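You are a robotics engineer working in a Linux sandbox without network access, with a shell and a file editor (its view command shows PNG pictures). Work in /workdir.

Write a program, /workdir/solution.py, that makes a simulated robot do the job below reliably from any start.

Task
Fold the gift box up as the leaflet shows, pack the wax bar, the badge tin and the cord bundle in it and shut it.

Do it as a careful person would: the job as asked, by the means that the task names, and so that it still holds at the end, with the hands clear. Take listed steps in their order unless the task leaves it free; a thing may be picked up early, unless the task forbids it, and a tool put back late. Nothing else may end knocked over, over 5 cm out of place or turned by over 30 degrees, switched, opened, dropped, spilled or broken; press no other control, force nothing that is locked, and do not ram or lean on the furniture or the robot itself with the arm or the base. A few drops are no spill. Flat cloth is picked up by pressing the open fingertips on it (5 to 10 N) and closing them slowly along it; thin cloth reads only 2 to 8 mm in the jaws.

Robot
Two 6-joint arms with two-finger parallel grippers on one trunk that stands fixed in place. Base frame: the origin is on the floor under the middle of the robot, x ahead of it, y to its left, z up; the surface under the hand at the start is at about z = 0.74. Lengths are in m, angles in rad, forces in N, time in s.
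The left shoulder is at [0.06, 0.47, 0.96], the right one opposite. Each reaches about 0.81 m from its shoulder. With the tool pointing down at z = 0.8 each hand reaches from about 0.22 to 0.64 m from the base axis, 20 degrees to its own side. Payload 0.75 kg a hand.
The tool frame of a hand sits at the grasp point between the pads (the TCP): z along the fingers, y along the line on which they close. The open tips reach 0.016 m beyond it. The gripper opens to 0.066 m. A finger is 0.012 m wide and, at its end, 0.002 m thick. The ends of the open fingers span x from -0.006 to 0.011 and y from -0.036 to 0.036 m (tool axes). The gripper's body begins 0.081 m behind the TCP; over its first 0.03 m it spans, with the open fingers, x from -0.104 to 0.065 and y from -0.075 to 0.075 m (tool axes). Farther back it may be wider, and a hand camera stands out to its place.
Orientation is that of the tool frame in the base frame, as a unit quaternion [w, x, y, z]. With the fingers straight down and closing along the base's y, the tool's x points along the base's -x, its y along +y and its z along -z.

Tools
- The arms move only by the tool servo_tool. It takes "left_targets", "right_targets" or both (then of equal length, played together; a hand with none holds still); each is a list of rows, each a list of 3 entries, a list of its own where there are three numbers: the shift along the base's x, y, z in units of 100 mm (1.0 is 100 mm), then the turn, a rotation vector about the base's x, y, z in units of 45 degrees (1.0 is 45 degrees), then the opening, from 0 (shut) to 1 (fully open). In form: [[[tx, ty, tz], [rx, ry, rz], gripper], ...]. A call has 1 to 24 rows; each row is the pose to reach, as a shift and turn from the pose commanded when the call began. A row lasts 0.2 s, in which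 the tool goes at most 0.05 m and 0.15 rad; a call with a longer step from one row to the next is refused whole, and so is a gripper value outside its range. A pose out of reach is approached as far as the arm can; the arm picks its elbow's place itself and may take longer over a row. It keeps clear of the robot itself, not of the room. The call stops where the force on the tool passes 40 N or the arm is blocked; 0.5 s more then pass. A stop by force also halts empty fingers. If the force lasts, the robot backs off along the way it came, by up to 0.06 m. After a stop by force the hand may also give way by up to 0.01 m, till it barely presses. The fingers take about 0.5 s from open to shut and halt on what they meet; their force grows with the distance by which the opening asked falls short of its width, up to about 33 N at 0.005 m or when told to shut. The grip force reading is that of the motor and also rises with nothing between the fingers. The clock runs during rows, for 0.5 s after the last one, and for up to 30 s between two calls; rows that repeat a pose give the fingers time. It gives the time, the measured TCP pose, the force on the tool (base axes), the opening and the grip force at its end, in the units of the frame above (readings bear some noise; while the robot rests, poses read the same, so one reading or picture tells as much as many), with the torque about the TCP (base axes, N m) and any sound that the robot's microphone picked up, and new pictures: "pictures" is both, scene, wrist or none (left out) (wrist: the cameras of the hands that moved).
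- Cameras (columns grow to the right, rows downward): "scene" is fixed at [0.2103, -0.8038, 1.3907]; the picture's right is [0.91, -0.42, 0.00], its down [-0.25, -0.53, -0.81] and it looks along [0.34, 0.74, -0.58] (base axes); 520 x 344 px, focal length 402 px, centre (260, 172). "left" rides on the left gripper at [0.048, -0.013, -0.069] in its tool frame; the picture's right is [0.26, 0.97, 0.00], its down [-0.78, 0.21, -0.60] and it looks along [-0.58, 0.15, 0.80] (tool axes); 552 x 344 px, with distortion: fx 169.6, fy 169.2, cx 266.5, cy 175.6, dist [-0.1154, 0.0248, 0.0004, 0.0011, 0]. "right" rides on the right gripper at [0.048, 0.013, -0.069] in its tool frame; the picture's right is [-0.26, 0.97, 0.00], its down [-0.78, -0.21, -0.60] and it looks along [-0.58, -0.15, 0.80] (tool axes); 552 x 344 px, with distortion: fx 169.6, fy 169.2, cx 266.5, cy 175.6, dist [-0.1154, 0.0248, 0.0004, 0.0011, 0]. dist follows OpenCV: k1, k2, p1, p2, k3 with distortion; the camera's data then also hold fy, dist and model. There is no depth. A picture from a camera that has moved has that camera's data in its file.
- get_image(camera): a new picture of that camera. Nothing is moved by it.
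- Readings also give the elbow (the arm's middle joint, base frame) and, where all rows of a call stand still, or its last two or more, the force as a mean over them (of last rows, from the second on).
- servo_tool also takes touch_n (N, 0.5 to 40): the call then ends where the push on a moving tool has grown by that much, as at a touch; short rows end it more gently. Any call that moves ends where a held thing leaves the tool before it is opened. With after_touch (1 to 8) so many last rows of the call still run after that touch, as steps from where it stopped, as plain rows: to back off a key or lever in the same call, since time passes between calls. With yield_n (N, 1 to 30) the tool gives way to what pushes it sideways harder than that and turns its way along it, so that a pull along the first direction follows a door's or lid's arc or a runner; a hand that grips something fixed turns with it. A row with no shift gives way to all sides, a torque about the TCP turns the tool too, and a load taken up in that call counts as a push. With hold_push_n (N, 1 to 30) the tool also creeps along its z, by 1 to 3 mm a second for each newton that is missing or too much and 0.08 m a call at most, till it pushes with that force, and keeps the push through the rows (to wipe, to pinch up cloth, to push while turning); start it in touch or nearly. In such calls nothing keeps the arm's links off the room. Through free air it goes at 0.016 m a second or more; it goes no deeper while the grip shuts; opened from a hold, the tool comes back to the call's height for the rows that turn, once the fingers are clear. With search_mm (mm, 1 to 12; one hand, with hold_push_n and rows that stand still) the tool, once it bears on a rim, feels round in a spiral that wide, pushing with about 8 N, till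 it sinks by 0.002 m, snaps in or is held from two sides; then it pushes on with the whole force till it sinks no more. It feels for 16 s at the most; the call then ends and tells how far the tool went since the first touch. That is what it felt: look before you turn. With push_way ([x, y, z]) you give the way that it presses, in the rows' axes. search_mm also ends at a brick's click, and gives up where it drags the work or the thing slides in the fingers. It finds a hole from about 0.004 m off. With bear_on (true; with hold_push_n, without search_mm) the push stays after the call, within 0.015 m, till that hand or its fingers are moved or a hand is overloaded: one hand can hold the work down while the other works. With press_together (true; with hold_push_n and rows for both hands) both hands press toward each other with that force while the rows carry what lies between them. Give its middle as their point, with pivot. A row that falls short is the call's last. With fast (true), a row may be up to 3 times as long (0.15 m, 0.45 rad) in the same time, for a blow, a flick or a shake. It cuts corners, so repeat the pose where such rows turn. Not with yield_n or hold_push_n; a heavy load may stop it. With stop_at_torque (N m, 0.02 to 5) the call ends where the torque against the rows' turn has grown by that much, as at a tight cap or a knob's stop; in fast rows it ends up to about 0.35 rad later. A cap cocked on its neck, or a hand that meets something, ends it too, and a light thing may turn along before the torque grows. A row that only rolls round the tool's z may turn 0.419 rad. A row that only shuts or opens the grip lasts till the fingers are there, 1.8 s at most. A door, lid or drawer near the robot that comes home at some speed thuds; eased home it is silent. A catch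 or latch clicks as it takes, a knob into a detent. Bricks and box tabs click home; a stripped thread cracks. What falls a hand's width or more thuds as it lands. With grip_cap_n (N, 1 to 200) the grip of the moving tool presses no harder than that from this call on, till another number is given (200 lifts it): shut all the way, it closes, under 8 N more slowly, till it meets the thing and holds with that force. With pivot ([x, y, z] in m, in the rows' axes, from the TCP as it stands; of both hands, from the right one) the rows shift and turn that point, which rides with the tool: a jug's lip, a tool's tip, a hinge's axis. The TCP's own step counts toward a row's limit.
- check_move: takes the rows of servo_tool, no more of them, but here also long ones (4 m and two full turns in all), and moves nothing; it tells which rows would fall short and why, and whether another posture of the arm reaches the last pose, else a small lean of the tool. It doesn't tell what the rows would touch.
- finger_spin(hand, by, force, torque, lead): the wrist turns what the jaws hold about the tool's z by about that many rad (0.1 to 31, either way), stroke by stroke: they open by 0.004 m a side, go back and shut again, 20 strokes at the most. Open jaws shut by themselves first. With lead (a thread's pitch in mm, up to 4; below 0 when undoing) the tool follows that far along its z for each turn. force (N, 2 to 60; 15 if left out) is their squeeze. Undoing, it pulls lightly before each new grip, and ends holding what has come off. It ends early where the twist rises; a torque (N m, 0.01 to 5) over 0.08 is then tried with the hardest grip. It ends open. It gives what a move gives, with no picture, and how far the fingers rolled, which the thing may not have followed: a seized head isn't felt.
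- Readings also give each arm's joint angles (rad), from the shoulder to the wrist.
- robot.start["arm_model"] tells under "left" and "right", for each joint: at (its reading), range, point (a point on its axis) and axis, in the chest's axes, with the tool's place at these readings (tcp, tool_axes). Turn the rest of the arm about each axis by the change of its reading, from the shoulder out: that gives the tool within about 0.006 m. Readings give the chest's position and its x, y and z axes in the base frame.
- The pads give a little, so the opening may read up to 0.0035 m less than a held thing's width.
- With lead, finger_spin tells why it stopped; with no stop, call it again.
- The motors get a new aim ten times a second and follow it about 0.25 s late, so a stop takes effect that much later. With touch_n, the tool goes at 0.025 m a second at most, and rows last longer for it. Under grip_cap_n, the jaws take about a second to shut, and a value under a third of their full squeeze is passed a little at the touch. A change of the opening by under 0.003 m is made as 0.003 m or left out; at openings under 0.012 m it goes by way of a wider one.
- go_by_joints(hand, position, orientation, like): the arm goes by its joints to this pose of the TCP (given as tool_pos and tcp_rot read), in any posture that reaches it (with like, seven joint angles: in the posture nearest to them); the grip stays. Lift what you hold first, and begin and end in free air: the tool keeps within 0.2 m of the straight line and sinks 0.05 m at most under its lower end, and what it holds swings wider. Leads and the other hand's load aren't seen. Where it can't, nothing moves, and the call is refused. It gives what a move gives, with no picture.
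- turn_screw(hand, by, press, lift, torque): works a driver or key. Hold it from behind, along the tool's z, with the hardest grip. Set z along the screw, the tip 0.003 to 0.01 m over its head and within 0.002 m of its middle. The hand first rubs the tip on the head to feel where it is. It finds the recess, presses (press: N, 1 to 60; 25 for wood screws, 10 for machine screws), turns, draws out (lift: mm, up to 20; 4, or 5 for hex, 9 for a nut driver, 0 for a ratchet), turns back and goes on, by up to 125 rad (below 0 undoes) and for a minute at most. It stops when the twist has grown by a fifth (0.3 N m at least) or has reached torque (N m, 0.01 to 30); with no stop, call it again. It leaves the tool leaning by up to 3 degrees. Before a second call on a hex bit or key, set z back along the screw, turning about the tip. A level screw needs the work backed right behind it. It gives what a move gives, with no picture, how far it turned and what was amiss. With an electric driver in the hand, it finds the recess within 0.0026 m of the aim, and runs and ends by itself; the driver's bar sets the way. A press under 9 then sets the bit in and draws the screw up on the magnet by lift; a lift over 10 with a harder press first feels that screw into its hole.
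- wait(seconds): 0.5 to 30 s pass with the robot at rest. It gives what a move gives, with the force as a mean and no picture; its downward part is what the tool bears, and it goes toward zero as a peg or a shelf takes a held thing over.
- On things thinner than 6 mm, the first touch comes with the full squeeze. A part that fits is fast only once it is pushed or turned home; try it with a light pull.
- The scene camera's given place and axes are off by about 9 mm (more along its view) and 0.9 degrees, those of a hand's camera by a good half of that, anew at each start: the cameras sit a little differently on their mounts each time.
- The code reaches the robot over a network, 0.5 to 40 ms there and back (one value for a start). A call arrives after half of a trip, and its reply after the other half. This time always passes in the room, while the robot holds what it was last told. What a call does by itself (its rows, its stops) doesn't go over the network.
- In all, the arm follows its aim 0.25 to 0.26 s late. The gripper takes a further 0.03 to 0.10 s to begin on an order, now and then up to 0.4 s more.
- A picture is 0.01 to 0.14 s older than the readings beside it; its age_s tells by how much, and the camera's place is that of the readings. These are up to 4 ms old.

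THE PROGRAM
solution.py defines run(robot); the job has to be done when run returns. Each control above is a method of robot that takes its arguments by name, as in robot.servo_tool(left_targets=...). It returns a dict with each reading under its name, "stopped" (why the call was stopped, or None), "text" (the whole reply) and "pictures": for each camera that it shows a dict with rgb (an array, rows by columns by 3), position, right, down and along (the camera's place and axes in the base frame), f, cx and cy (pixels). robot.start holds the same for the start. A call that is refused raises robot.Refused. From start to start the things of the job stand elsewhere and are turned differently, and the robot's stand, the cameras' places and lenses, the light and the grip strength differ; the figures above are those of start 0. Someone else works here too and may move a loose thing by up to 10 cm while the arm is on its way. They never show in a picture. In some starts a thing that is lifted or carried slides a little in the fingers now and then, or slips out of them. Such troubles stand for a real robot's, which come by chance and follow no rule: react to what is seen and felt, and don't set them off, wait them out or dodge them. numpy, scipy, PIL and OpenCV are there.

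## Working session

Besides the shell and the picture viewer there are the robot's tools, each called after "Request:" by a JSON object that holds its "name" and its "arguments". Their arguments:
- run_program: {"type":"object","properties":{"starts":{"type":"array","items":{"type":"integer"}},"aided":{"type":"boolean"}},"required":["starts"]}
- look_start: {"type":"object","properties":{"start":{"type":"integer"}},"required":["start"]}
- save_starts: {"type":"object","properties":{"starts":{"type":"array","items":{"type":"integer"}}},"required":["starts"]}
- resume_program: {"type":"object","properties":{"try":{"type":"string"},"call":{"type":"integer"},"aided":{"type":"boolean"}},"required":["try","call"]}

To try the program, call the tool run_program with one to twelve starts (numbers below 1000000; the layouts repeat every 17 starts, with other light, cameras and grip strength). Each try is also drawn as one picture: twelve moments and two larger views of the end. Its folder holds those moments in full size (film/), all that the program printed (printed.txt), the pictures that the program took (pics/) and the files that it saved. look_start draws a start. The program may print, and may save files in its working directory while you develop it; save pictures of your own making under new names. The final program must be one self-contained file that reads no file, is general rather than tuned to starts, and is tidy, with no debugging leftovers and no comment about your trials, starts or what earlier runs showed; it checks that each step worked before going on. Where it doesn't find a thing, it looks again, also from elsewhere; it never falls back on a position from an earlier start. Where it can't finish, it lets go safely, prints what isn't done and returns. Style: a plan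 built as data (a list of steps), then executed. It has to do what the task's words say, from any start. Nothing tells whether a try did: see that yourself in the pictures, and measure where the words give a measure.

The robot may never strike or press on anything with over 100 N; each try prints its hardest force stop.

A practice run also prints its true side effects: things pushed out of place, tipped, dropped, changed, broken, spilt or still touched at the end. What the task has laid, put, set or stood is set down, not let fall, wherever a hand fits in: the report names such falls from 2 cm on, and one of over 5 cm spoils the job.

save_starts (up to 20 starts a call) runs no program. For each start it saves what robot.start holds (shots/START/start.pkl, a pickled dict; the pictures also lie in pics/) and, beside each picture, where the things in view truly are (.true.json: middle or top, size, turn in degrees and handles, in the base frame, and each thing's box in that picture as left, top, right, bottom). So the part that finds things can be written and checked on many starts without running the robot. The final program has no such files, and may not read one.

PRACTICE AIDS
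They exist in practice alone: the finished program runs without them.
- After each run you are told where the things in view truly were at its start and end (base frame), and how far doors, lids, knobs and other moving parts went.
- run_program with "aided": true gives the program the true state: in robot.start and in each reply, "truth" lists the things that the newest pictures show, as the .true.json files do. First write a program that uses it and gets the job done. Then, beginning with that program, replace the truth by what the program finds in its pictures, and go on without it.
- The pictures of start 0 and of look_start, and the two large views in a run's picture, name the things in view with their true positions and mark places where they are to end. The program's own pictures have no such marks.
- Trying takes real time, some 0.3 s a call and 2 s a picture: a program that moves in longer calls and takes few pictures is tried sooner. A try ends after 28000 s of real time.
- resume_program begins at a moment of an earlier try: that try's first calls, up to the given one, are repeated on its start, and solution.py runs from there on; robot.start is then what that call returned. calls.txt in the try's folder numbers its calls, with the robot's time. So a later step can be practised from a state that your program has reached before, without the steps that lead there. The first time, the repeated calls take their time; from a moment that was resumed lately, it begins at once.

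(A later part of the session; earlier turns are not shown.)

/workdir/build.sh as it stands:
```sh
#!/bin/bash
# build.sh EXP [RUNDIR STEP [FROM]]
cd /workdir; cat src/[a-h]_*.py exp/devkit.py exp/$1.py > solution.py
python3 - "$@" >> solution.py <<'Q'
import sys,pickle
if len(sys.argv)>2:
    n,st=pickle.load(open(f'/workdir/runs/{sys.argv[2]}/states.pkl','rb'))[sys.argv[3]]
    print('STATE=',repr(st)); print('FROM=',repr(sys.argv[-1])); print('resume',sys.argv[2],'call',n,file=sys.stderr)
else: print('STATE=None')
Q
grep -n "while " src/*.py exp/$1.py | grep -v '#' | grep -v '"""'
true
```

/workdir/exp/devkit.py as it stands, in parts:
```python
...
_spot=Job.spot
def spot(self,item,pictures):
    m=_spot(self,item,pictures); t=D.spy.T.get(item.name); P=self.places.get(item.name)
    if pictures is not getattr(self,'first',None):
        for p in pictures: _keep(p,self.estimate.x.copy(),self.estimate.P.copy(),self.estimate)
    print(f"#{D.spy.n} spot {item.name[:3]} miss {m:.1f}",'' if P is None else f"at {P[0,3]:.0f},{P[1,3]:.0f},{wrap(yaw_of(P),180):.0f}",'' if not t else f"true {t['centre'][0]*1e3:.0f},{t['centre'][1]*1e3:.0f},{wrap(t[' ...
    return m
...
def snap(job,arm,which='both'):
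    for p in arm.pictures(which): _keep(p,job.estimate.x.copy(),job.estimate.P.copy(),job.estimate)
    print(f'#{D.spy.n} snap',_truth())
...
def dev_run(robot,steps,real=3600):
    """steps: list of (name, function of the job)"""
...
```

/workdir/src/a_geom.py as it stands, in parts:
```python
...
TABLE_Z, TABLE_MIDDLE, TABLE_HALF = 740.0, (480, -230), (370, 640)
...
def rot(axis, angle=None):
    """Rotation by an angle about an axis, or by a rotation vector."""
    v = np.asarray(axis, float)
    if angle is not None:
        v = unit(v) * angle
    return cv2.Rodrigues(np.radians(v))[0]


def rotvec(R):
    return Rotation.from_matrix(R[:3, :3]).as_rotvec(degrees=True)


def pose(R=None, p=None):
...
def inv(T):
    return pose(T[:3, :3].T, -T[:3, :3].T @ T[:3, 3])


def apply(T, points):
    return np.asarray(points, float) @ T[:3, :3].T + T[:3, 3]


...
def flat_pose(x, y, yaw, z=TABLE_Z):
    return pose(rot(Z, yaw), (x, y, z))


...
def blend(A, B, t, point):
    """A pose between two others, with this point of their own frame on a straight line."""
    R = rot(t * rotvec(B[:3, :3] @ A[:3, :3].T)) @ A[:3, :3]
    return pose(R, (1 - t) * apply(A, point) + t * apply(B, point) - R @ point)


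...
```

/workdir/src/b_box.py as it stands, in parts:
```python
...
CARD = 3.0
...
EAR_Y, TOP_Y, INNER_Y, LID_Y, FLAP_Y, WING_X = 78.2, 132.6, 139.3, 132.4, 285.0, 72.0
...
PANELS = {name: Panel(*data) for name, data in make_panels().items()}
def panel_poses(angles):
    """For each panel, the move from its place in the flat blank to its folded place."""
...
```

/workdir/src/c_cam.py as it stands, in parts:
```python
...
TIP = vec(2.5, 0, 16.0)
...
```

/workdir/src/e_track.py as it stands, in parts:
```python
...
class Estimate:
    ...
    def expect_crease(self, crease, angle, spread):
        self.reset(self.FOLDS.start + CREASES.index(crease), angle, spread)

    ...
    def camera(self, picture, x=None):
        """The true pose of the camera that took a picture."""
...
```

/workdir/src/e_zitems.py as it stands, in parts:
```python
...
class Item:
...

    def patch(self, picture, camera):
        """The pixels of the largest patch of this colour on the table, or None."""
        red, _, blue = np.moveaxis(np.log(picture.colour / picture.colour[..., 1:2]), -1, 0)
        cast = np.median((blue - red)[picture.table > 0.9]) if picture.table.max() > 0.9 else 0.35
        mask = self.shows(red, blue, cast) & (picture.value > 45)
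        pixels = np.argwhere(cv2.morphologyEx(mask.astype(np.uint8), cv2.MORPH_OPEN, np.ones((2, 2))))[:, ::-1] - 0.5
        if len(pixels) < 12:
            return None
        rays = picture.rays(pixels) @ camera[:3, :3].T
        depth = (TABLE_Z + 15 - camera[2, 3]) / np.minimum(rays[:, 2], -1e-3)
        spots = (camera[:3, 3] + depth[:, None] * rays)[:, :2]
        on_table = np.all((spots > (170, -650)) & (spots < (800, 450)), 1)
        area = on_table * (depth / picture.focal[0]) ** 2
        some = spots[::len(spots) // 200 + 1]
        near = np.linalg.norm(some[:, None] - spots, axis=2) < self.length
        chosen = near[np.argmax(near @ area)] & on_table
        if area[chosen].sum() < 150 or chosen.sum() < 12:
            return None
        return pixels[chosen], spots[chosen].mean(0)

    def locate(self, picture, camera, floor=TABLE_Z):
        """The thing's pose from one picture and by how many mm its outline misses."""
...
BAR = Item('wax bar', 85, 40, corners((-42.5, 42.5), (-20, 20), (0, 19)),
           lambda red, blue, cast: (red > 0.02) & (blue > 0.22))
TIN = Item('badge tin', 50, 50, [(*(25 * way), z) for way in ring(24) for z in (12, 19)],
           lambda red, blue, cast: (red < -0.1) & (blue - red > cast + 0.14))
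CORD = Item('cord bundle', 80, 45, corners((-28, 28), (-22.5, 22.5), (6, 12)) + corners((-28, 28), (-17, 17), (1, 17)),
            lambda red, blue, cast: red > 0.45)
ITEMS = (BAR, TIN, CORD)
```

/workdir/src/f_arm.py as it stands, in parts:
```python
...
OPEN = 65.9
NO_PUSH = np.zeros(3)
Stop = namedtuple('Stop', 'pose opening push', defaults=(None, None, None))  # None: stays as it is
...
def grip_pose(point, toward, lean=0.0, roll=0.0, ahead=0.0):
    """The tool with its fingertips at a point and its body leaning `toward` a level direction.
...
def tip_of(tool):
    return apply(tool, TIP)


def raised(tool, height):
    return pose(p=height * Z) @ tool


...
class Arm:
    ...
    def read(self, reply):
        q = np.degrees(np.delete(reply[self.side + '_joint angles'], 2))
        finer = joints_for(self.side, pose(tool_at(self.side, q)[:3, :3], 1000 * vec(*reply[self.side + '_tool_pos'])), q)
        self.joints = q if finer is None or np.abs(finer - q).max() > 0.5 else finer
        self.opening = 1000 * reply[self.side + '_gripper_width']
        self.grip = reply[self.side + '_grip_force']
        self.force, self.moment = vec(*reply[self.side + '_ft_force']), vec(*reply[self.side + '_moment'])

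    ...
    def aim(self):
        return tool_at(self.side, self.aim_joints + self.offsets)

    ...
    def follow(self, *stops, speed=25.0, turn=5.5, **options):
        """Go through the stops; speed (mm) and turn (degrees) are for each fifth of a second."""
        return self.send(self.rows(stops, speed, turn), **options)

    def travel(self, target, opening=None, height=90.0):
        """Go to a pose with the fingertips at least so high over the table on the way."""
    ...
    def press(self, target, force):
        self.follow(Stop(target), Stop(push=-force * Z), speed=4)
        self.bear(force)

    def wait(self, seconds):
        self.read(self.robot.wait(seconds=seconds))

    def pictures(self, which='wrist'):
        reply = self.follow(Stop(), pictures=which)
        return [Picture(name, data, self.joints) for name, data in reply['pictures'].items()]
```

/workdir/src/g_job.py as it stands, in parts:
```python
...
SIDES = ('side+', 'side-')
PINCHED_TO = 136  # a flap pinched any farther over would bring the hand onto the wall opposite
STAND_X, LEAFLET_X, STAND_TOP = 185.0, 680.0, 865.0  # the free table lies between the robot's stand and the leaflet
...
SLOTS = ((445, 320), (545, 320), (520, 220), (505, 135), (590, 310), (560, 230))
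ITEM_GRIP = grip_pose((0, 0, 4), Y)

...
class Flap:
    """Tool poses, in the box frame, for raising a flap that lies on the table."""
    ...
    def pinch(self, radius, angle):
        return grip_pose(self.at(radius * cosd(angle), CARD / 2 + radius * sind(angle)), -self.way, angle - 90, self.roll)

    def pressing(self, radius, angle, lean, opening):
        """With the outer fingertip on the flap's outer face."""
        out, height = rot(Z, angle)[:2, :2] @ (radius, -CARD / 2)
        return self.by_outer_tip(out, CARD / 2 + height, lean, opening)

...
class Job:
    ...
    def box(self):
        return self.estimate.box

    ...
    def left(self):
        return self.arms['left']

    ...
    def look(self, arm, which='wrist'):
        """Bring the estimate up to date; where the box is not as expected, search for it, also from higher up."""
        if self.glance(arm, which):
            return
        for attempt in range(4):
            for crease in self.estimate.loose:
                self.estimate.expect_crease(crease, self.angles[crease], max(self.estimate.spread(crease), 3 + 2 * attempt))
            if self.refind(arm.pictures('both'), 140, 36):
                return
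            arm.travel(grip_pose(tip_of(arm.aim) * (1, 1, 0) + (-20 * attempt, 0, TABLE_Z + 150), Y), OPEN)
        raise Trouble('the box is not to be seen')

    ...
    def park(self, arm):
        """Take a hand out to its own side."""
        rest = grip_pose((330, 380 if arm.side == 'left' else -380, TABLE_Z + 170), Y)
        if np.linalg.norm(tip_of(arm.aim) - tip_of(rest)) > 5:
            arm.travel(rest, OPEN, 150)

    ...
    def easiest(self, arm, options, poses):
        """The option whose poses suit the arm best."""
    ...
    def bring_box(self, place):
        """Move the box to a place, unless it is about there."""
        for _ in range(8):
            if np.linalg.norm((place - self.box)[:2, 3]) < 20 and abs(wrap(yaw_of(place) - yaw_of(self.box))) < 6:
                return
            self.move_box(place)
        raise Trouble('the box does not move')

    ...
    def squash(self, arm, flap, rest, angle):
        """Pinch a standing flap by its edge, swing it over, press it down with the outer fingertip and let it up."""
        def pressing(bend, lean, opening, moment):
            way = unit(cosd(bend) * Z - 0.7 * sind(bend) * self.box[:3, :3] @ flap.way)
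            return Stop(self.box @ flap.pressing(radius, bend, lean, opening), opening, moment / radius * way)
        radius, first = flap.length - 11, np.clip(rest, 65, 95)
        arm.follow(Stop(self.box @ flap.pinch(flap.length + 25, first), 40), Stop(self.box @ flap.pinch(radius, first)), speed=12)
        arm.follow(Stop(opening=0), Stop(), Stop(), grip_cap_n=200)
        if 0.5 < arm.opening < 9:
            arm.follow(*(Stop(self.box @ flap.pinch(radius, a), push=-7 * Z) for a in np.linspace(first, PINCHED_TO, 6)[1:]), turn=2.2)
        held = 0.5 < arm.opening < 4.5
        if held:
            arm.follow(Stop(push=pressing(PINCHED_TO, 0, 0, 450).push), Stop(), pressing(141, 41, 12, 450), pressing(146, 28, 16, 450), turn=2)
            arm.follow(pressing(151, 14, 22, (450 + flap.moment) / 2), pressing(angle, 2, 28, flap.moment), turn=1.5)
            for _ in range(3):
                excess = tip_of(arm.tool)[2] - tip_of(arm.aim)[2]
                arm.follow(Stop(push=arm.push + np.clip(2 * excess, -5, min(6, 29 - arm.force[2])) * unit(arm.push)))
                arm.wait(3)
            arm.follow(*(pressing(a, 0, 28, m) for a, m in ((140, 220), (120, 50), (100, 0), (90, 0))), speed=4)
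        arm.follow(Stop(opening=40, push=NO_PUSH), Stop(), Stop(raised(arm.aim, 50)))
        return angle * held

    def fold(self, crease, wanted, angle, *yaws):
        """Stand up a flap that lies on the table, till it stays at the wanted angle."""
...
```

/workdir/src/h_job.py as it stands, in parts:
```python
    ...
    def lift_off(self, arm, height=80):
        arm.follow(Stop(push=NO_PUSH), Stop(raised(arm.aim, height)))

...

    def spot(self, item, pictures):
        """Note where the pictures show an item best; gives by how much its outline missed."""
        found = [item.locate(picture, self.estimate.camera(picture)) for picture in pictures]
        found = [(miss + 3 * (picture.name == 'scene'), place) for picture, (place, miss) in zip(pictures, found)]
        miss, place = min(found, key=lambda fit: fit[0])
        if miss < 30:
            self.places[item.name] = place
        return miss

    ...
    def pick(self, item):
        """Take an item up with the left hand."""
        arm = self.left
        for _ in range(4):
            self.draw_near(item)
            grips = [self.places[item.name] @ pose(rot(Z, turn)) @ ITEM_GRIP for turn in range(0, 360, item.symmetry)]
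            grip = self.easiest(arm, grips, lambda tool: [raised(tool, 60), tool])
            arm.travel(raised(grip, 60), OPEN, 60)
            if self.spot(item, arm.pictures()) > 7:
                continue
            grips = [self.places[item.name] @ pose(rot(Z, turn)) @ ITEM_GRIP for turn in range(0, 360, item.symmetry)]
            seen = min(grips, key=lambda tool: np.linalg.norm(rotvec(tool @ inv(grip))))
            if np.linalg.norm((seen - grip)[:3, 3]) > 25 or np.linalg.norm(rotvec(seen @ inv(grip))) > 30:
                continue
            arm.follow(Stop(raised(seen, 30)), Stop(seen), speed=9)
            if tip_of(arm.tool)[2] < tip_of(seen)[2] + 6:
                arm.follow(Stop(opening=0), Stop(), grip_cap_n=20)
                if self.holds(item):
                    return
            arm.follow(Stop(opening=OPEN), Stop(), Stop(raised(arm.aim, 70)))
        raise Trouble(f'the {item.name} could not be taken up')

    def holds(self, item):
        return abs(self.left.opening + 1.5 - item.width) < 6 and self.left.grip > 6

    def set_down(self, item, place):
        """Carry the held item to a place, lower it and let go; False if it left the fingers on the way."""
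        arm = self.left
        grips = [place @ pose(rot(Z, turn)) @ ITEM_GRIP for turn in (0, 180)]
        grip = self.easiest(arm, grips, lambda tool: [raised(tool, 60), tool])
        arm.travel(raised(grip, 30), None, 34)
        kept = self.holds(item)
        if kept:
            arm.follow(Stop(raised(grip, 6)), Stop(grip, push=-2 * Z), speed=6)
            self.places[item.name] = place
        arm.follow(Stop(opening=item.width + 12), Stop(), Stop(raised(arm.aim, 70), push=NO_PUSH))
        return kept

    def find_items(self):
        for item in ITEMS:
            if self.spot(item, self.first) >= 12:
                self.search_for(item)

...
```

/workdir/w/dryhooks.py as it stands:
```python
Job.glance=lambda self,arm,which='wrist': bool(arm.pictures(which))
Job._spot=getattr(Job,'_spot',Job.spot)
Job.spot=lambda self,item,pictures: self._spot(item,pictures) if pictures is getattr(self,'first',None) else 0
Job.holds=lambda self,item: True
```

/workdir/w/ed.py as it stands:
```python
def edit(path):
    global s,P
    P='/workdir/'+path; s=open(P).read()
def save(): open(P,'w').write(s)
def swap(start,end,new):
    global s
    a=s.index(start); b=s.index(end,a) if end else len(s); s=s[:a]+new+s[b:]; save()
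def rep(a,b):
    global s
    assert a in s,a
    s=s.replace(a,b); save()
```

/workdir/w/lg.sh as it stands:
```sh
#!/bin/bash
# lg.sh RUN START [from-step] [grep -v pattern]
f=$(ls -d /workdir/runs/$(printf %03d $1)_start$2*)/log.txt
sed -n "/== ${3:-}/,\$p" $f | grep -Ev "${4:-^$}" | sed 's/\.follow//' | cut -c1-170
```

View /workdir/start0/pics/000_scene.png

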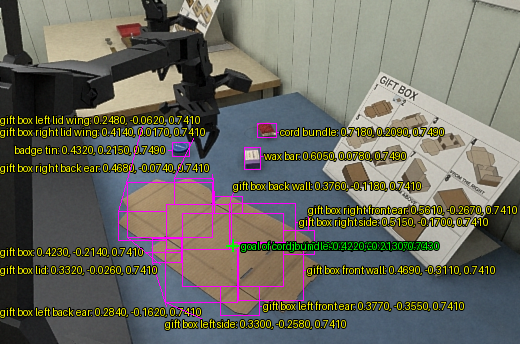

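```bash
cd /workdir && ls runs/039_start3 runs/039_start3/film; cat w/dry.py; w/lg.sh 39 3 wing2 'look|travel' | tail -50
```

```text
runs/039_start3:
calls.txt
film
film.png
log.pkl
log.txt
my_565_right.png
my_570_right.png
my_570_scene.png
my_572_right.png
my_574_right.png
my_596_right.png
my_598_right.png
my_618_right.png
my_628_right.png
my_633_right.png
my_633_scene.png
my_635_right.png
my_651_right.png
my_667_right.png
my_672_right.png
my_672_scene.png
my_674_right.png
pics
printed.txt
solution.py
states.pkl

runs/039_start3/film:
00_825s.png
01_869s.png
02_915s.png
03_966s.png
04_1017s.png
05_1072s.png
06_1154s.png
07_1217s.png
08_1277s.png
09_1346s.png
10_1364s.png
11_1368s.png
import sys,pickle,os
os.chdir('/workdir'); exec(open('solution.py').read())
class Fake:
    dry=True
    class Refused(Exception): pass
    def __init__(s,i):
        s.start=pickle.load(open(f'shots/{i}/start.pkl','rb')); s.t=0; s.w={'left':66,'right':66}; s.job=None
        s.q={h:np.degrees(np.delete(s.start[h+'_joint angles'],2)) for h in s.w}; s.cmd={h:tool_at(h,s.q[h]) for h in s.w}
    def attach(s,job):
        s.job=job
        for h,a in job.arms.items(): s.cmd[h]=a.sent; s.q[h]=a.joints
        exec(open('/workdir/w/dryhooks.py').read(),globals())
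    def reply(s,pics={}):
        d={'text':'','stopped':None,'t':s.t,'pictures':pics}
        for h in s.w:
            a=s.job and s.job.arms[h]; q=a.aim_joints if a else s.q[h]
            d.update({h+'_joint angles':np.insert(np.radians(q),2,0),h+'_tool_pos':tool_at(h,q)[:3,3]/1e3,h+'_ft_force':-a.push if a else [0,0,0],h+'_gripper_width':max(s.w[h],2.5)/1e3,h+'_grip_force':12,h+'_moment':[0,0,0] if not a else np.cross(unit(a.estimate.box[:3,3]-a.tool[:3,3]),Z)})
        return d
    def go_by_joints(s,hand,position,orientation):
        s.cmd[hand]=pose(Rotation.from_quat([*orientation[1:],orientation[0]]).as_matrix(),1e3*vec(*position)); s.t+=1.3; return s.reply()
    def servo_tool(s,pictures='none',**k):
        pics={}
        for h in s.w:
            if h+'_targets' not in k: continue
            rows=k[h+'_targets']; assert 1<=len(rows)<=24; C=last=s.cmd[h]
            for sh,tu,g in rows:
                T=pose(rot(45*vec(*tu))@C[:3,:3],C[:3,3]+100*vec(*sh))
                assert np.linalg.norm((T-last)[:3,3])<50 and np.linalg.norm(rotvec(T@inv(last)))<8.55,('row too long',(T-last)[:3,3],rotvec(T@inv(last)))
                last=T; s.w[h]=g*65.9; check(s,h,T)
            s.cmd[h]=last; s.t+=.2*len(rows)+.5
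            if pictures in('wrist','both'): pics[h]=s.start['pictures'][h]
            if pictures in('scene','both'): pics['scene']=s.start['pictures']['scene']
        return s.reply(pics)
    def wait(s,seconds): s.t+=seconds; return s.reply()
    def check_move(s,**k): return {'text':''}
def boxpts(x,y,z): return [(a,b,c) for a in np.linspace(*x,3) for b in np.linspace(*y,3) for c in z]
BODY=np.array(boxpts((-28,28),(-75,75),(-72,-95))+boxpts((35,65),(-30,30),(-60,-88))+boxpts((-104,-35),(-28,28),(-80,-130))+boxpts((-30,30),(-30,30),(-160,-200,-230)))
worst={}
def check(s,h,T):
    P=apply(T,BODY); o='left' if h=='right' else 'right'; tag=sys._getframe(2); 
    for what,v in (('table',P[:,2].min()-740),('slab',np.maximum(P[:,0]-185,P[:,2]-830).min()),('other',np.linalg.norm(P[:,None]-apply(s.cmd[o],BODY),axis=2).min()-25),('leaflet',(680+.35*(P[:,2]-740)-P[:,0]+1e3*(P[:,1]>170)).min())):
        if v<8 and v<worst.get((what,D.spy.n),99): worst[what,D.spy.n]=round(v)
for i in sys.argv[1:]:
    worst.clear(); run(Fake(int(i))); print('close:',worst)
#610 1220s pry r [81 210 11] L19 e[0.3 0.9 -1.7] F[11 3 27] w53.7/13 | 486,-76,-179 w+=46
#611 1224s wait r [81 210 11] L19 e[0.2 0.8 -1.6] F[11 4 28] w53.7/13 | 486,-76,-179 
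#612 1226s pry r [81 210 14] L28 e[3.1 1.0 -2.5] F[15 5 30] w48.0/12 | 486,-76,-179 w+=56
#613 1227s pry.bear r [81 210 14] L28 e[3.3 1.0 -2.5] F[14 5 27] w47.7/11 | 486,-76,-179 
#614 1235s wait r [81 210 14] L28 e[3.1 0.9 -2.5] F[13 3 27] w47.4/11 | 486,-76,-179 
#615 1236s pry r [79 209 15] L29 e[1.3 0.5 -1.7] F[10 3 13] w48.9/0 | 488,-76,-179 w+=30
#616 1238s pry r [74 210 77] L28 e[-4.4 1.2 0.5] F[0 -0 -3] w66.0/0 | 493,-74,-178 
#619 1244s bend r [108 211 69] L44 e[1.1 2.2 -1.6] F[-1 -0 2] w44.1/0 | 493,-74,-178 
#620 1246s bend r [82 209 23] L45 e[-1.5 -0.4 0.5] F[3 3 2] w44.1/0 | 493,-74,-178 
#621 1248s bend r [91 212 19] L45 e[0.4 3.2 -0.9] F[-1 -0 3] w3.3/30 | 498,-73,-176 w+=33
#622 1253s bend r [66 208 36] L1 e[-5.9 -1.0 5.1] F[4 2 9] w2.1/29 | 497,-69,-177 w+=86
#623 1257s bend r [49 208 32] L28 e[-8.5 -0.9 5.2] F[3 1 9] w1.8/30 | 498,-70,-177 w+=117
#624 1263s wait r [49 208 32] L28 e[-8.7 -0.9 5.0] F[2 0 8] w1.8/30 | 498,-70,-177 
#625 1266s bend r [77 209 35] L16 e[-2.0 -0.5 5.2] F[-4 -2 4] w1.8/30 | 498,-72,-178 w+=74
#626 1267s bend r [77 207 86] L15 e[-2.1 -2.4 1.9] F[0 -0 -4] w39.9/0 | 498,-72,-178 w+=68
#629 1272s carry_box r [77 2 24] L0 e[0.6 2.2 -1.0] F[-1 -0 2] w49.8/0 | 498,-72,-178 
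#630 1273s carry_box r [78 3 23] L0 e[1.6 2.6 -2.7] F[1 1 4] w1.8/30 | 497,-72,-179 
#631 1274s carry_box r [94 6 25] L0 e[1.7 0.6 -1.8] F[-8 -7 -3] w1.8/30 | 482,-78,-180 tilt1 z0 
#632 1276s carry_box r [77 -1 82] L0 e[0.6 -1.5 1.1] F[0 -0 -3] w50.4/0 | 482,-78,-180 
#636 1284s squash r [84 207 30] L22 e[0.4 -1.8 -0.8] F[3 2 3] w40.2/0 | 482,-78,-180 
#637 1285s squash r [84 207 30] L22 e[-0.1 -2.1 -0.9] F[4 2 2] w1.8/30 | 482,-78,-180 
#639 1293s squash r [49 207 22] L46 e[0.1 -2.1 -1.4] F[11 4 7] w1.8/30 | 481,-78,-179 w+=136 w-=79
#640 1296s squash r [35 209 13] L27 e[-4.5 0.1 -4.0] F[-6 -3 1] w16.2/1 | 487,-79,-179 w+=149 w-=75
#641 1300s squash r [30 209 15] L2 e[0.2 0.2 -0.7] F[-5 -2 1] w29.1/0 | 487,-79,-179 
#642 1301s squash r [30 209 15] L2 e[0.4 0.4 -0.6] F[-2 -1 1] w29.1/0 | 487,-79,-179 
#643 1304s wait r [30 209 15] L2 e[0.6 0.3 -0.3] F[-2 -1 1] w29.4/0 | 487,-79,-179 
#644 1305s squash r [30 209 15] L2 e[0.6 0.3 -0.2] F[-2 -0 0] w29.4/0 | 487,-79,-179 w+=148
#645 1309s wait r [30 209 15] L2 e[1.0 0.3 -0.3] F[-1 -1 1] w29.4/0 | 487,-79,-179 
#646 1309s squash r [30 209 15] L2 e[0.9 0.3 -0.2] F[-2 -1 1] w29.4/0 | 487,-79,-179 
#647 1313s wait r [31 209 15] L2 e[1.1 0.3 -0.0] F[-1 -1 0] w29.4/1 | 487,-79,-179 w+=147
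#648 1316s squash r [59 210 35] L0 e[-0.8 0.8 1.6] F[-5 -3 -3] w29.1/0 | 491,-76,-176 w+=88
#649 1317s squash r [57 208 86] L0 e[-2.7 -1.2 2.6] F[0 1 -4] w40.2/0 | 491,-76,-176 
#652 1323s squash r [78 210 32] L5 e[2.6 1.1 -0.9] F[0 0 3] w40.2/0 | 491,-76,-176 
#653 1324s squash r [78 210 32] L5 e[2.5 1.3 -1.7] F[1 2 4] w1.8/30 | 489,-76,-176 w+=85
#655 1330s squash r [49 208 22] L46 e[-0.2 -0.8 -1.9] F[12 3 7] w1.8/30 | 491,-73,-175 w+=136
#656 1333s squash r [36 210 12] L27 e[-3.7 0.7 -5.1] F[-7 -3 1] w16.5/1 | 496,-73,-175 w+=150
#657 1337s squash r [29 210 12] L2 e[0.7 0.8 -1.4] F[-6 -2 2] w26.4/1 | 497,-73,-175 w+=155
#658 1338s squash r [29 210 13] L2 e[0.7 0.9 -0.6] F[-5 -2 1] w29.4/0 | 497,-73,-175 w+=153
#659 1342s wait r [29 210 13] L2 e[0.9 0.9 -0.3] F[-5 -1 0] w29.4/0 | 497,-73,-175 
#660 1343s squash r [29 210 13] L2 e[1.0 0.9 -0.3] F[-6 -1 1] w29.4/0 | 497,-73,-175 
#661 1346s wait r [29 210 13] L2 e[0.9 0.7 -0.2] F[-2 -0 -0] w29.4/0 | 497,-73,-175 w+=151
#662 1347s squash r [29 210 13] L2 e[1.0 0.7 -0.1] F[-0 -0 2] w29.4/1 | 497,-73,-175 
#663 1350s wait r [30 210 14] L2 e[1.2 0.7 0.3] F[-2 -1 -0] w29.4/0 | 497,-73,-175 w+=150
#664 1353s squash r [59 209 35] L0 e[-0.4 -0.1 1.2] F[-6 -1 -3] w29.1/0 | 500,-71,-172 w+=90
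#665 1355s squash r [58 208 87] L0 e[-1.5 -0.8 3.3] F[-0 -0 -3] w40.2/0 | 500,-71,-172 
#668 1359s carry_box r [78 0 25] L0 e[1.3 0.2 -0.5] F[-1 -1 2] w50.4/0 | 500,-71,-172 
#669 1360s carry_box r [78 0 24] L0 e[1.8 0.0 -1.6] F[-1 -3 6] w1.8/30 | 499,-71,-172 
#670 1362s carry_box r [93 -2 25] L0 e[-0.3 1.7 -1.1] F[-6 -5 -3] w1.8/30 | 484,-81,-179 
#671 1363s carry_box r [75 -0 82] L0 e[-1.9 -0.1 0.8] F[1 1 -4] w50.4/0 | 484,-82,-179 
END call 674 real 242s s+=90 be+=83 fe+=90 back=-0 front=90 rim=80 inner=99 w+=90 s-=90 lid=0 be-=84 flap=98 w-=75 fe-=90
```

```bash
cd /workdir && cp -r src old/src_039 && cat > /tmp/e.py <<'E'
exec(open('w/ed.py').read())
edit('src/g_job.py')
rep("PINCHED_TO = 136  # a flap pinched any farther over would bring the hand onto the wall opposite",
    "PINCHED_TO, MOST_LEAN = 134, 41  # leaning any farther, the hand would meet the wall opposite")
rep("-self.way, angle - 90, self.roll)","-self.way, min(angle - 90, MOST_LEAN), self.roll)")
swap("            arm.follow(Stop(push=pressing(PINCHED_TO","            arm.follow(*(pressing(a, 0, 28, m)",
"""            arm.follow(Stop(push=pressing(PINCHED_TO, 0, 0, 450).push), Stop(), pressing(137, 33, 12, 450), pressing(144, 22, 16, 450), turn=2)
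            arm.follow(pressing(151, 12, 22, (450 + flap.moment) / 2), pressing(angle, 2, 28, flap.moment), turn=1.5)
            for _ in range(2):
                excess = tip_of(arm.tool)[2] - tip_of(arm.aim)[2]
                arm.follow(Stop(push=arm.push - np.clip(2 * excess, 0, np.clip(29 - arm.force[2], 0, 6)) * Z))
                arm.wait(4)
""")
rep("tip_of(arm.aim) * (1, 1, 0) + (-20 * attempt, 0, TABLE_Z + 150), Y), OPEN)","tip_of(arm.aim) * (1, 1, 0) + (-20 * attempt, 0, TABLE_Z + 150), Y))")
E
python3 /tmp/e.py; cat src/a_geom.py src/b_box.py src/c_cam.py src/d_kin.py src/e_track.py src/e_zitems.py src/f_arm.py src/g_job.py > /tmp/lib.py; cat >> /tmp/lib.py <<'E'
for cr,opp,h in (('wing+',-70.5,44.5),('side+',-75,52.5)):
    f=Flap(cr,0); r=f.length-11
    P=[f.pinch(r,120),f.pinch(r,PINCHED_TO)]+[f.pressing(r,*a) for a in ((137,33,12),(144,22,16),(151,12,22),(157,2,28))]
    pts=np.array([(0,y,z) for y in (-75,75) for z in np.linspace(-72,-95,12)]+[(0,y,-72) for y in np.linspace(-75,75,60)])
    for a,b in zip(P,P[1:]):
        out=[]
        for t in np.linspace(0,1,4):
            Q=apply(blend(a,b,t,TIP),pts); out.append(np.maximum(Q[:,0]-opp,Q[:,2]-h).min())
        print(cr,np.round(out,1))
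E
python3 /tmp/lib.py
```

```text
wing+ [23.4 14.8  8.1  2. ]
wing+ [2.  3.8 5.5 9.6]
wing+ [ 9.6 15.8 21.7 27.5]
wing+ [27.5 32.6 37.4 42. ]
wing+ [42.  46.9 51.4 55.7]
side+ [22.5 16.5  9.5  2.9]
side+ [2.9 4.6 6.5 7.4]
side+ [ 7.4 13.  18.7 24.2]
side+ [24.2 29.  33.6 37.9]
side+ [37.9 42.5 46.8 50.9]
```

```bash
cd /workdir && sed -i 's/\[a-h\]_/[a-z]_/' build.sh && grep -n "a-h\|src/" w/*.py | head; cat > /tmp/e.py <<'E'
exec(open('w/ed.py').read())
edit('src/h_job.py')
swap("    def set_down(self, item, place):","    def find_items",
'''    def set_down(self, item, place):
        """Carry the held item low over the table to a place, lower it and let go; False if it left the fingers."""
        arm = self.left
        grip = self.easiest(arm, item.grips(place, 180), lambda tool: [raised(tool, 60), tool])
        arm.travel(raised(grip, 30), None, 34)
        return self.lower(item, grip, 12)

    def lower(self, item, grip, slack):
        arm = self.left
        kept = self.holds(item)
        if kept:
            arm.follow(Stop(raised(grip, 6)), Stop(grip, push=-2 * Z), speed=8)
            self.places[item.name] = grip @ inv(ITEM_GRIP)
        arm.follow(Stop(opening=item.width + slack), Stop(), Stop(), Stop(raised(arm.aim, 70), push=NO_PUSH))
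        return kept

''')
s=s.replace("[self.places[item.name] @ pose(rot(Z, turn)) @ ITEM_GRIP for turn in range(0, 360, item.symmetry)]","item.grips(self.places[item.name])"); save()
rep("item.locate(picture, self.estimate.camera(picture))","item.locate(picture, self.estimate.camera(picture), floor)")
rep("def spot(self, item, pictures):","def spot(self, item, pictures, floor=TABLE_Z):")
edit('src/e_zitems.py')
rep("    def patch(",'''    def grips(self, place, step=None):
        return [place @ pose(rot(Z, turn)) @ grip_pose((0, 0, 4), Y) for turn in range(0, 360, step or self.symmetry)]

    def patch(''')
edit('exp/devkit.py')
rep("def spot(self,item,pictures):\n    m=_spot(self,item,pictures)","def spot(self,item,pictures,*a):\n    m=_spot(self,item,pictures,*a)")
E
python3 /tmp/e.py; cat > src/i_job.py <<'E'

    def put_in(self, item):
        """Carry the held item to the tray, lift it over the wall and set it on its seat."""
        def grips():
            return item.grips(self.box @ flat_pose(*SEATS[item.name], CARD), 180)
        arm = self.left
        grip = self.easiest(arm, grips(), lambda tool: [raised(tool, 60), tool])
        line = np.linspace(arm.aim[:3, 3], grip[:3, 3], 20)
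        outside = line[PANELS['floor'].outside(apply(inv(self.box), line)[:, :2]) > 75]
        if len(outside):
            arm.travel(raised(pose(grip[:3, :3], outside[-1]), 30), None, 34)
        self.look(arm, 'both')
        grip = min(grips(), key=lambda tool: np.linalg.norm(rotvec(tool @ inv(grip))))
        if self.holds(item):
            arm.travel(raised(grip, 61), None, 68)
        return self.lower(item, grip, 6)

    def pack(self, item):
        for _ in range(4):
            self.pick(item)
            if self.put_in(item):
                self.packed += (item.name,)
                return

    # ------------------------------------------------------------ the lid

    def on_lid(self, tool, total, lag=0.0):
        """Where a pose on the flat lid gets to when the back wall and the lid are bent by so much together."""
        return self.box @ panel_poses({'back': total / 2 - lag, 'lid': total / 2 + lag})['lid'] @ tool

    def hold_tray(self):
        """Bear on the wax bar with the left hand, leaning away from the lid."""
        def on_bar(roll, height):
            return self.box @ grip_pose((*SEATS[BAR.name][:2], CARD + 19 + height), -Y, 20, roll)
        arm = self.left
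        roll = self.easiest(arm, (90, -90), lambda r: [on_bar(r, 60), on_bar(r, 0)])
        arm.travel(on_bar(roll, 60), 44, 85)
        self.look(arm)
        arm.follow(Stop(on_bar(roll, 30)), Stop(on_bar(roll, 6)))
        arm.press(on_bar(roll, 0), 13)

    def lift_lid(self):
        """Pinch a wing and lift the lid with it, long enough for the creases to keep it off the table."""
        def run(grip):
            return [self.on_lid(grip, total) for total in np.linspace(0, 66, 7)]
        arm = self.right
        grip = self.easiest(arm, [grip_pose((s * WING_X, 222, 22), Y, 35, roll) for s in (1, -1) for roll in (90, -90)], run)
        arm.travel(raised(run(grip)[0], 50), 40, 80)
        self.look(arm)
        arm.follow(Stop(raised(run(grip)[0], 30)), Stop(run(grip)[0]), speed=12)
        arm.follow(Stop(opening=0), Stop(), Stop(), grip_cap_n=200)
        if 0.5 < arm.opening < 9:
            for tool in run(grip):
                arm.follow(Stop(tool), speed=10, turn=3)
            arm.wait(8)
            arm.follow(*map(Stop, run(grip)[:1:-1]), speed=14, turn=4)
            for crease in ('back', 'lid'):
                self.estimate.expect_crease(crease, 11, 4)
        arm.follow(Stop(opening=40), Stop(), Stop(raised(arm.aim, 60)))

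    def behind_lid(self, total, lag=0.0):
        """The open fingertips against the lid's outer face, near its front edge."""
        tip = tip_of(self.on_lid(pose(p=(0, FLAP_Y - 22, -4) - TIP), total, lag))
        return grip_pose(tip, self.box[:3, 1], np.interp(total, (0, 90, 170), (45, 45, 15)), -90)

    def swing_lid(self):
        arm = self.right
        start = self.behind_lid(7)
        back = pose(p=50 * self.box[:3, 1]) @ start
        arm.travel(raised(back, 50), OPEN, 130)
        self.look(arm, 'both')
        arm.follow(Stop(back), Stop(start), speed=12)
        for a in range(10, 110, 20):
            arm.follow(*(Stop(self.behind_lid(total)) for total in range(a, a + 21, 5)), speed=10)
        arm.wait(6)
        snap(self, arm)
        self.lift_off(self.left, 60)
        self.left.follow(Stop(pose(p=-150 * self.box[:3, 1]) @ self.left.aim))
        snap(self, self.left)

    def shut_lid(self):
        arm = self.right
        for a in (110, 120, 130, 140, 150, 155, 160, 165, 170, 175):
            b = a + (10 if a < 150 else 5)
            arm.follow(Stop(self.behind_lid(b)), speed=4)
        snap(self, arm)
        for force in (5, 10, 15, 20):
            arm.follow(Stop(push=-force * Z), Stop())
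        arm.wait(5)
        snap(self, arm)
        arm.follow(Stop(push=NO_PUSH), Stop(raised(arm.aim, 10)), speed=3)
        arm.follow(Stop(raised(arm.aim, 80)), speed=8)
        arm.wait(10)
        snap(self, arm)
E
cat >> src/g_job.py <<'E'
E
python3 - <<'E'
exec(open('/workdir/w/ed.py').read())
edit('src/g_job.py')
rep("ITEM_GRIP = ","PACKING, SHUTTING = flat_pose(322, 40, 180), flat_pose(345, -30, 180)\nSEATS = {CORD.name: (-23, 33, 90), BAR.name: (12, -30, 0), TIN.name: (31, 28, 0)}  # in the box frame\nITEM_GRIP = ")
E
cat > exp/f7.py <<'E'
def s_wing(j): j.estimate.expect_crease('wing-',75,3); j.fold('wing-',87,156,180)
def s_check(j):
    j.left.travel(j.box@grip_pose((0,0,110),X),OPEN); P=j.left.pictures(); 
    for it in ITEMS: j.spot(it,P,TABLE_Z+CARD); print(apply(inv(j.box),j.places[it.name][:3,3]))
STEPS=[('wing',s_wing),('topack',lambda j:j.bring_box(PACKING)),
 ('cord',lambda j:j.pack(CORD)),('bar',lambda j:j.pack(BAR)),('tin',lambda j:j.pack(TIN)),('check',s_check),
 ('toshut',lambda j:j.bring_box(SHUTTING)),
 ('hold',lambda j:j.hold_tray()),('lift',lambda j:j.lift_lid()),('swing',lambda j:j.swing_lid()),('shut',lambda j:j.shut_lid()),
]
def run(robot): dev_run(robot,STEPS,3000)
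E
./build.sh f7 039_start3 END wing; cat w/dryhooks.py; timeout 280 python3 w/dry.py 3 | grep -E '==|END|FAIL|close'
```

```text
w/dev.py:2:for f in sorted(glob.glob('/workdir/src/[a-e]_*.py')): exec(open(f).read())
w/t20.py:2:for f in sorted(glob.glob('/workdir/src/[a-f]_*.py')): exec(open(f).read())
w/t30.py:2:src=''.join(open(f'/workdir/src/{f}').read() for f in ('a_geom.py','b_box.py','c_cam.py'))
Job.glance=lambda self,arm,which='wrist': bool(arm.pictures(which))
Job._spot=getattr(Job,'_spot',Job.spot)
Job.spot=lambda self,item,pictures: self._spot(item,pictures) if pictures is getattr(self,'first',None) else 0
Job.holds=lambda self,item: True
== wing at call 674
== topack at call 697
== cord at call 704
== bar at call 719
== tin at call 733
== check at call 747
FAILED TypeError('<lambda>() takes 3 positional arguments but 4 were given') [('s_check', 1719)]
END call 750 real 1s s+=90 be+=83 fe+=90 back=-0 front=90 rim=80 inner=99 w+=90 s-=90 lid=0 be-=84 flap=98 w-=75 fe-=90
close: {}resume 039_start3 call 674
```

```bash
cd /workdir && sed -i 's/lambda self,item,pictures:/lambda self,item,pictures,*a:/' w/dryhooks.py && timeout 280 python3 w/dry.py 3 | grep -E '==|END|FAIL|close'
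```

```text
== wing at call 674
== topack at call 697
== cord at call 704
== bar at call 719
== tin at call 733
== check at call 747
== toshut at call 750
== hold at call 759
== lift at call 763
== swing at call 779
== shut at call 793
END call 814 real 2s s+=90 be+=83 fe+=90 back=-0 front=90 rim=80 inner=99 w+=90 s-=90 lid=0 be-=84 flap=98 w-=75 fe-=90
close: {('other', 775): 6, ('other', 776): 5, ('other', 778): 4, ('other', 799): -5, ('other', 800): -16, ('other', 801): -18, ('other', 802): -10, ('other', 803): -10, ('other', 804): -6, ('other', 805): -13, ('other', 806): -20, ('other', 807): -20, ('other', 808): -12, ('other', 810): -12, ('other', 811): -22, ('other', 812): -22, ('other', 814): 6}
```

```bash
cd /workdir && python3 - <<'E'
exec(open('/workdir/w/ed.py').read())
edit('src/i_job.py')
swap("        def on_bar(roll, height)","    def lift_lid",
'''        def on_bar(height):
            return self.box @ grip_pose((*SEATS[BAR.name][:2], CARD + 19 + height), -Y, 25, 90)
        arm = self.left
        arm.travel(on_bar(60), 44, 85)
        self.look(arm)
        arm.follow(Stop(on_bar(30)), Stop(on_bar(6)))
        arm.press(on_bar(0), 13)

''')
rep("        self.left.follow(Stop(pose(p=-150 * self.box[:3, 1]) @ self.left.aim))\n","        self.park(self.left)\n")
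E
./build.sh f7 039_start3 END wing; timeout 280 python3 w/dry.py 3 | grep -E 'END|FAIL|close'
```

```text
END call 815 real 2s s+=90 be+=83 fe+=90 back=-0 front=90 rim=80 inner=99 w+=90 s-=90 lid=0 be-=84 flap=98 w-=75 fe-=90
close: {}resume 039_start3 call 674
```

Request:
{"name": "resume_program", "arguments": {"try": "039_start3", "call": 674, "aided": true}}

```text
start 3: the program ran to its end; ended at 1676 s after 156 calls; force stops 0; side effects: none; picture: runs/040_start3/film.png
truly, at the start (base frame, m): gift box middle [0.429, -0.108, 0.741], turned -167.0 degrees; wax bar middle [0.587, 0.271, 0.749], turned 76.0 degrees; gift box inside top [0.43, -0.11, 0.743], turned -167.0 degrees; badge tin middle [0.638, 0.165, 0.749], turned 11.0 degrees; cord bundle middle [0.559, 0.081, 0.749], turned -19.0 degrees; gift box right side middle [0.33, -0.13, 0.741], turned to -0.0 degrees (shut 90.0, open 0.0); gift box right back ear middle [0.353, -0.234, 0.741], turned to 0.0 degrees (shut 90.0, open 0.0); gift box right front ear middle [0.306, -0.025, 0.741], turned to -0.0 degrees (shut 90.0, open 0.0); gift box back wall middle [0.453, -0.213, 0.741], turned to -0.0 degrees (shut 90.0, open 0.0); gift box front wall middle [0.406, -0.003, 0.741], turned to -0.0 degrees (shut 90.0, open 0.0); gift box wall top middle [0.399, 0.025, 0.741], turned to -0.0 degrees (shut 90.0, open 0.0); gift box inner wall middle [0.393, 0.053, 0.741], turned to 0.0 degrees (shut 90.0, open 0.0); gift box right lid wing middle [0.386, -0.335, 0.741], turned to 0.0 degrees (shut 90.0, open 0.0); gift box left side middle [0.529, -0.086, 0.741], turned to -0.0 degrees (shut 90.0, open 0.0); gift box lid middle [0.475, -0.312, 0.741], turned to 0.0 degrees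 (shut 90.0, open 0.0); gift box left back ear middle [0.552, -0.19, 0.741], turned to 0.0 degrees (shut 90.0, open 0.0)
truly, at the end (base frame, m): gift box middle [0.345, -0.016, 0.741], turned -179.0 degrees; wax bar middle [0.329, 0.014, 0.752], turned -179.0 degrees; gift box inside top [0.345, -0.017, 0.743], turned -179.0 degrees; badge tin middle [0.313, -0.042, 0.752], turned -20.0 degrees; cord bundle middle [0.367, -0.047, 0.752], turned 90.0 degrees; gift box lid flap middle [0.345, -0.068, 0.919], turned to 97.5 degrees (shut 90.0, open 0.0); gift box wall top middle [0.344, 0.063, 0.793], turned to 79.9 degrees (shut 90.0, open 0.0); gift box inner wall middle [0.344, 0.059, 0.768], turned to 99.2 degrees (shut 90.0, open 0.0); gift box front wall middle [0.344, 0.066, 0.767], turned to 89.5 degrees (shut 90.0, open 0.0); gift box lid middle [0.346, -0.109, 0.854], turned to 55.6 degrees (shut 90.0, open 0.0); gift box right lid wing middle [0.273, -0.09, 0.852], turned to 89.5 degrees (shut 90.0, open 0.0); gift box left side middle [0.421, -0.015, 0.767], turned to 89.7 degrees (shut 90.0, open 0.0); gift box right side middle [0.268, -0.017, 0.767], turned to 89.5 degrees (shut 90.0, open 0.0); gift box left back ear middle [0.394, -0.095, 0.767], turned to 86.9 degrees (shut 90.0, open 0.0)
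truly, parts that move: gift box right side turns from 90 (shut) to 0 (open) degrees: -0 at the start, -0 to 89.7 on the way, 89.5 at the end; gift box right back ear turns from 90 (shut) to 0 (open) degrees: 0 at the start, 0 to 88 on the way, 88 at the end; gift box right front ear turns from 90 (shut) to 0 (open) degrees: -0 at the start, -0 to 89.6 on the way, 89.6 at the end; gift box back wall turns from 90 (shut) to 0 (open) degrees: -0 at the start, -0.2 to 90.5 on the way, 50.3 at the end; gift box front wall turns from 90 (shut) to 0 (open) degrees: -0 at the start, -0 to 89.5 on the way, 89.5 at the end; gift box wall top turns from 90 (shut) to 0 (open) degrees: -0 at the start, -0 to 79.9 on the way, 79.9 at the end; gift box inner wall turns from 90 (shut) to 0 (open) degrees: 0 at the start, 0 to 99.2 on the way, 99.2 at the end; gift box right lid wing turns from 90 (shut) to 0 (open) degrees: 0 at the start, 0 to 155.2 on the way, 89.5 at the end
#830 snap | 345,-16,-179 
END call 830 real 230s s+=90 be+=88 fe+=90 back=50 front=90 rim=80 inner=99 w+=90 s-=90 lid=56 be-=87 flap=98 w-=90 fe-=90
```

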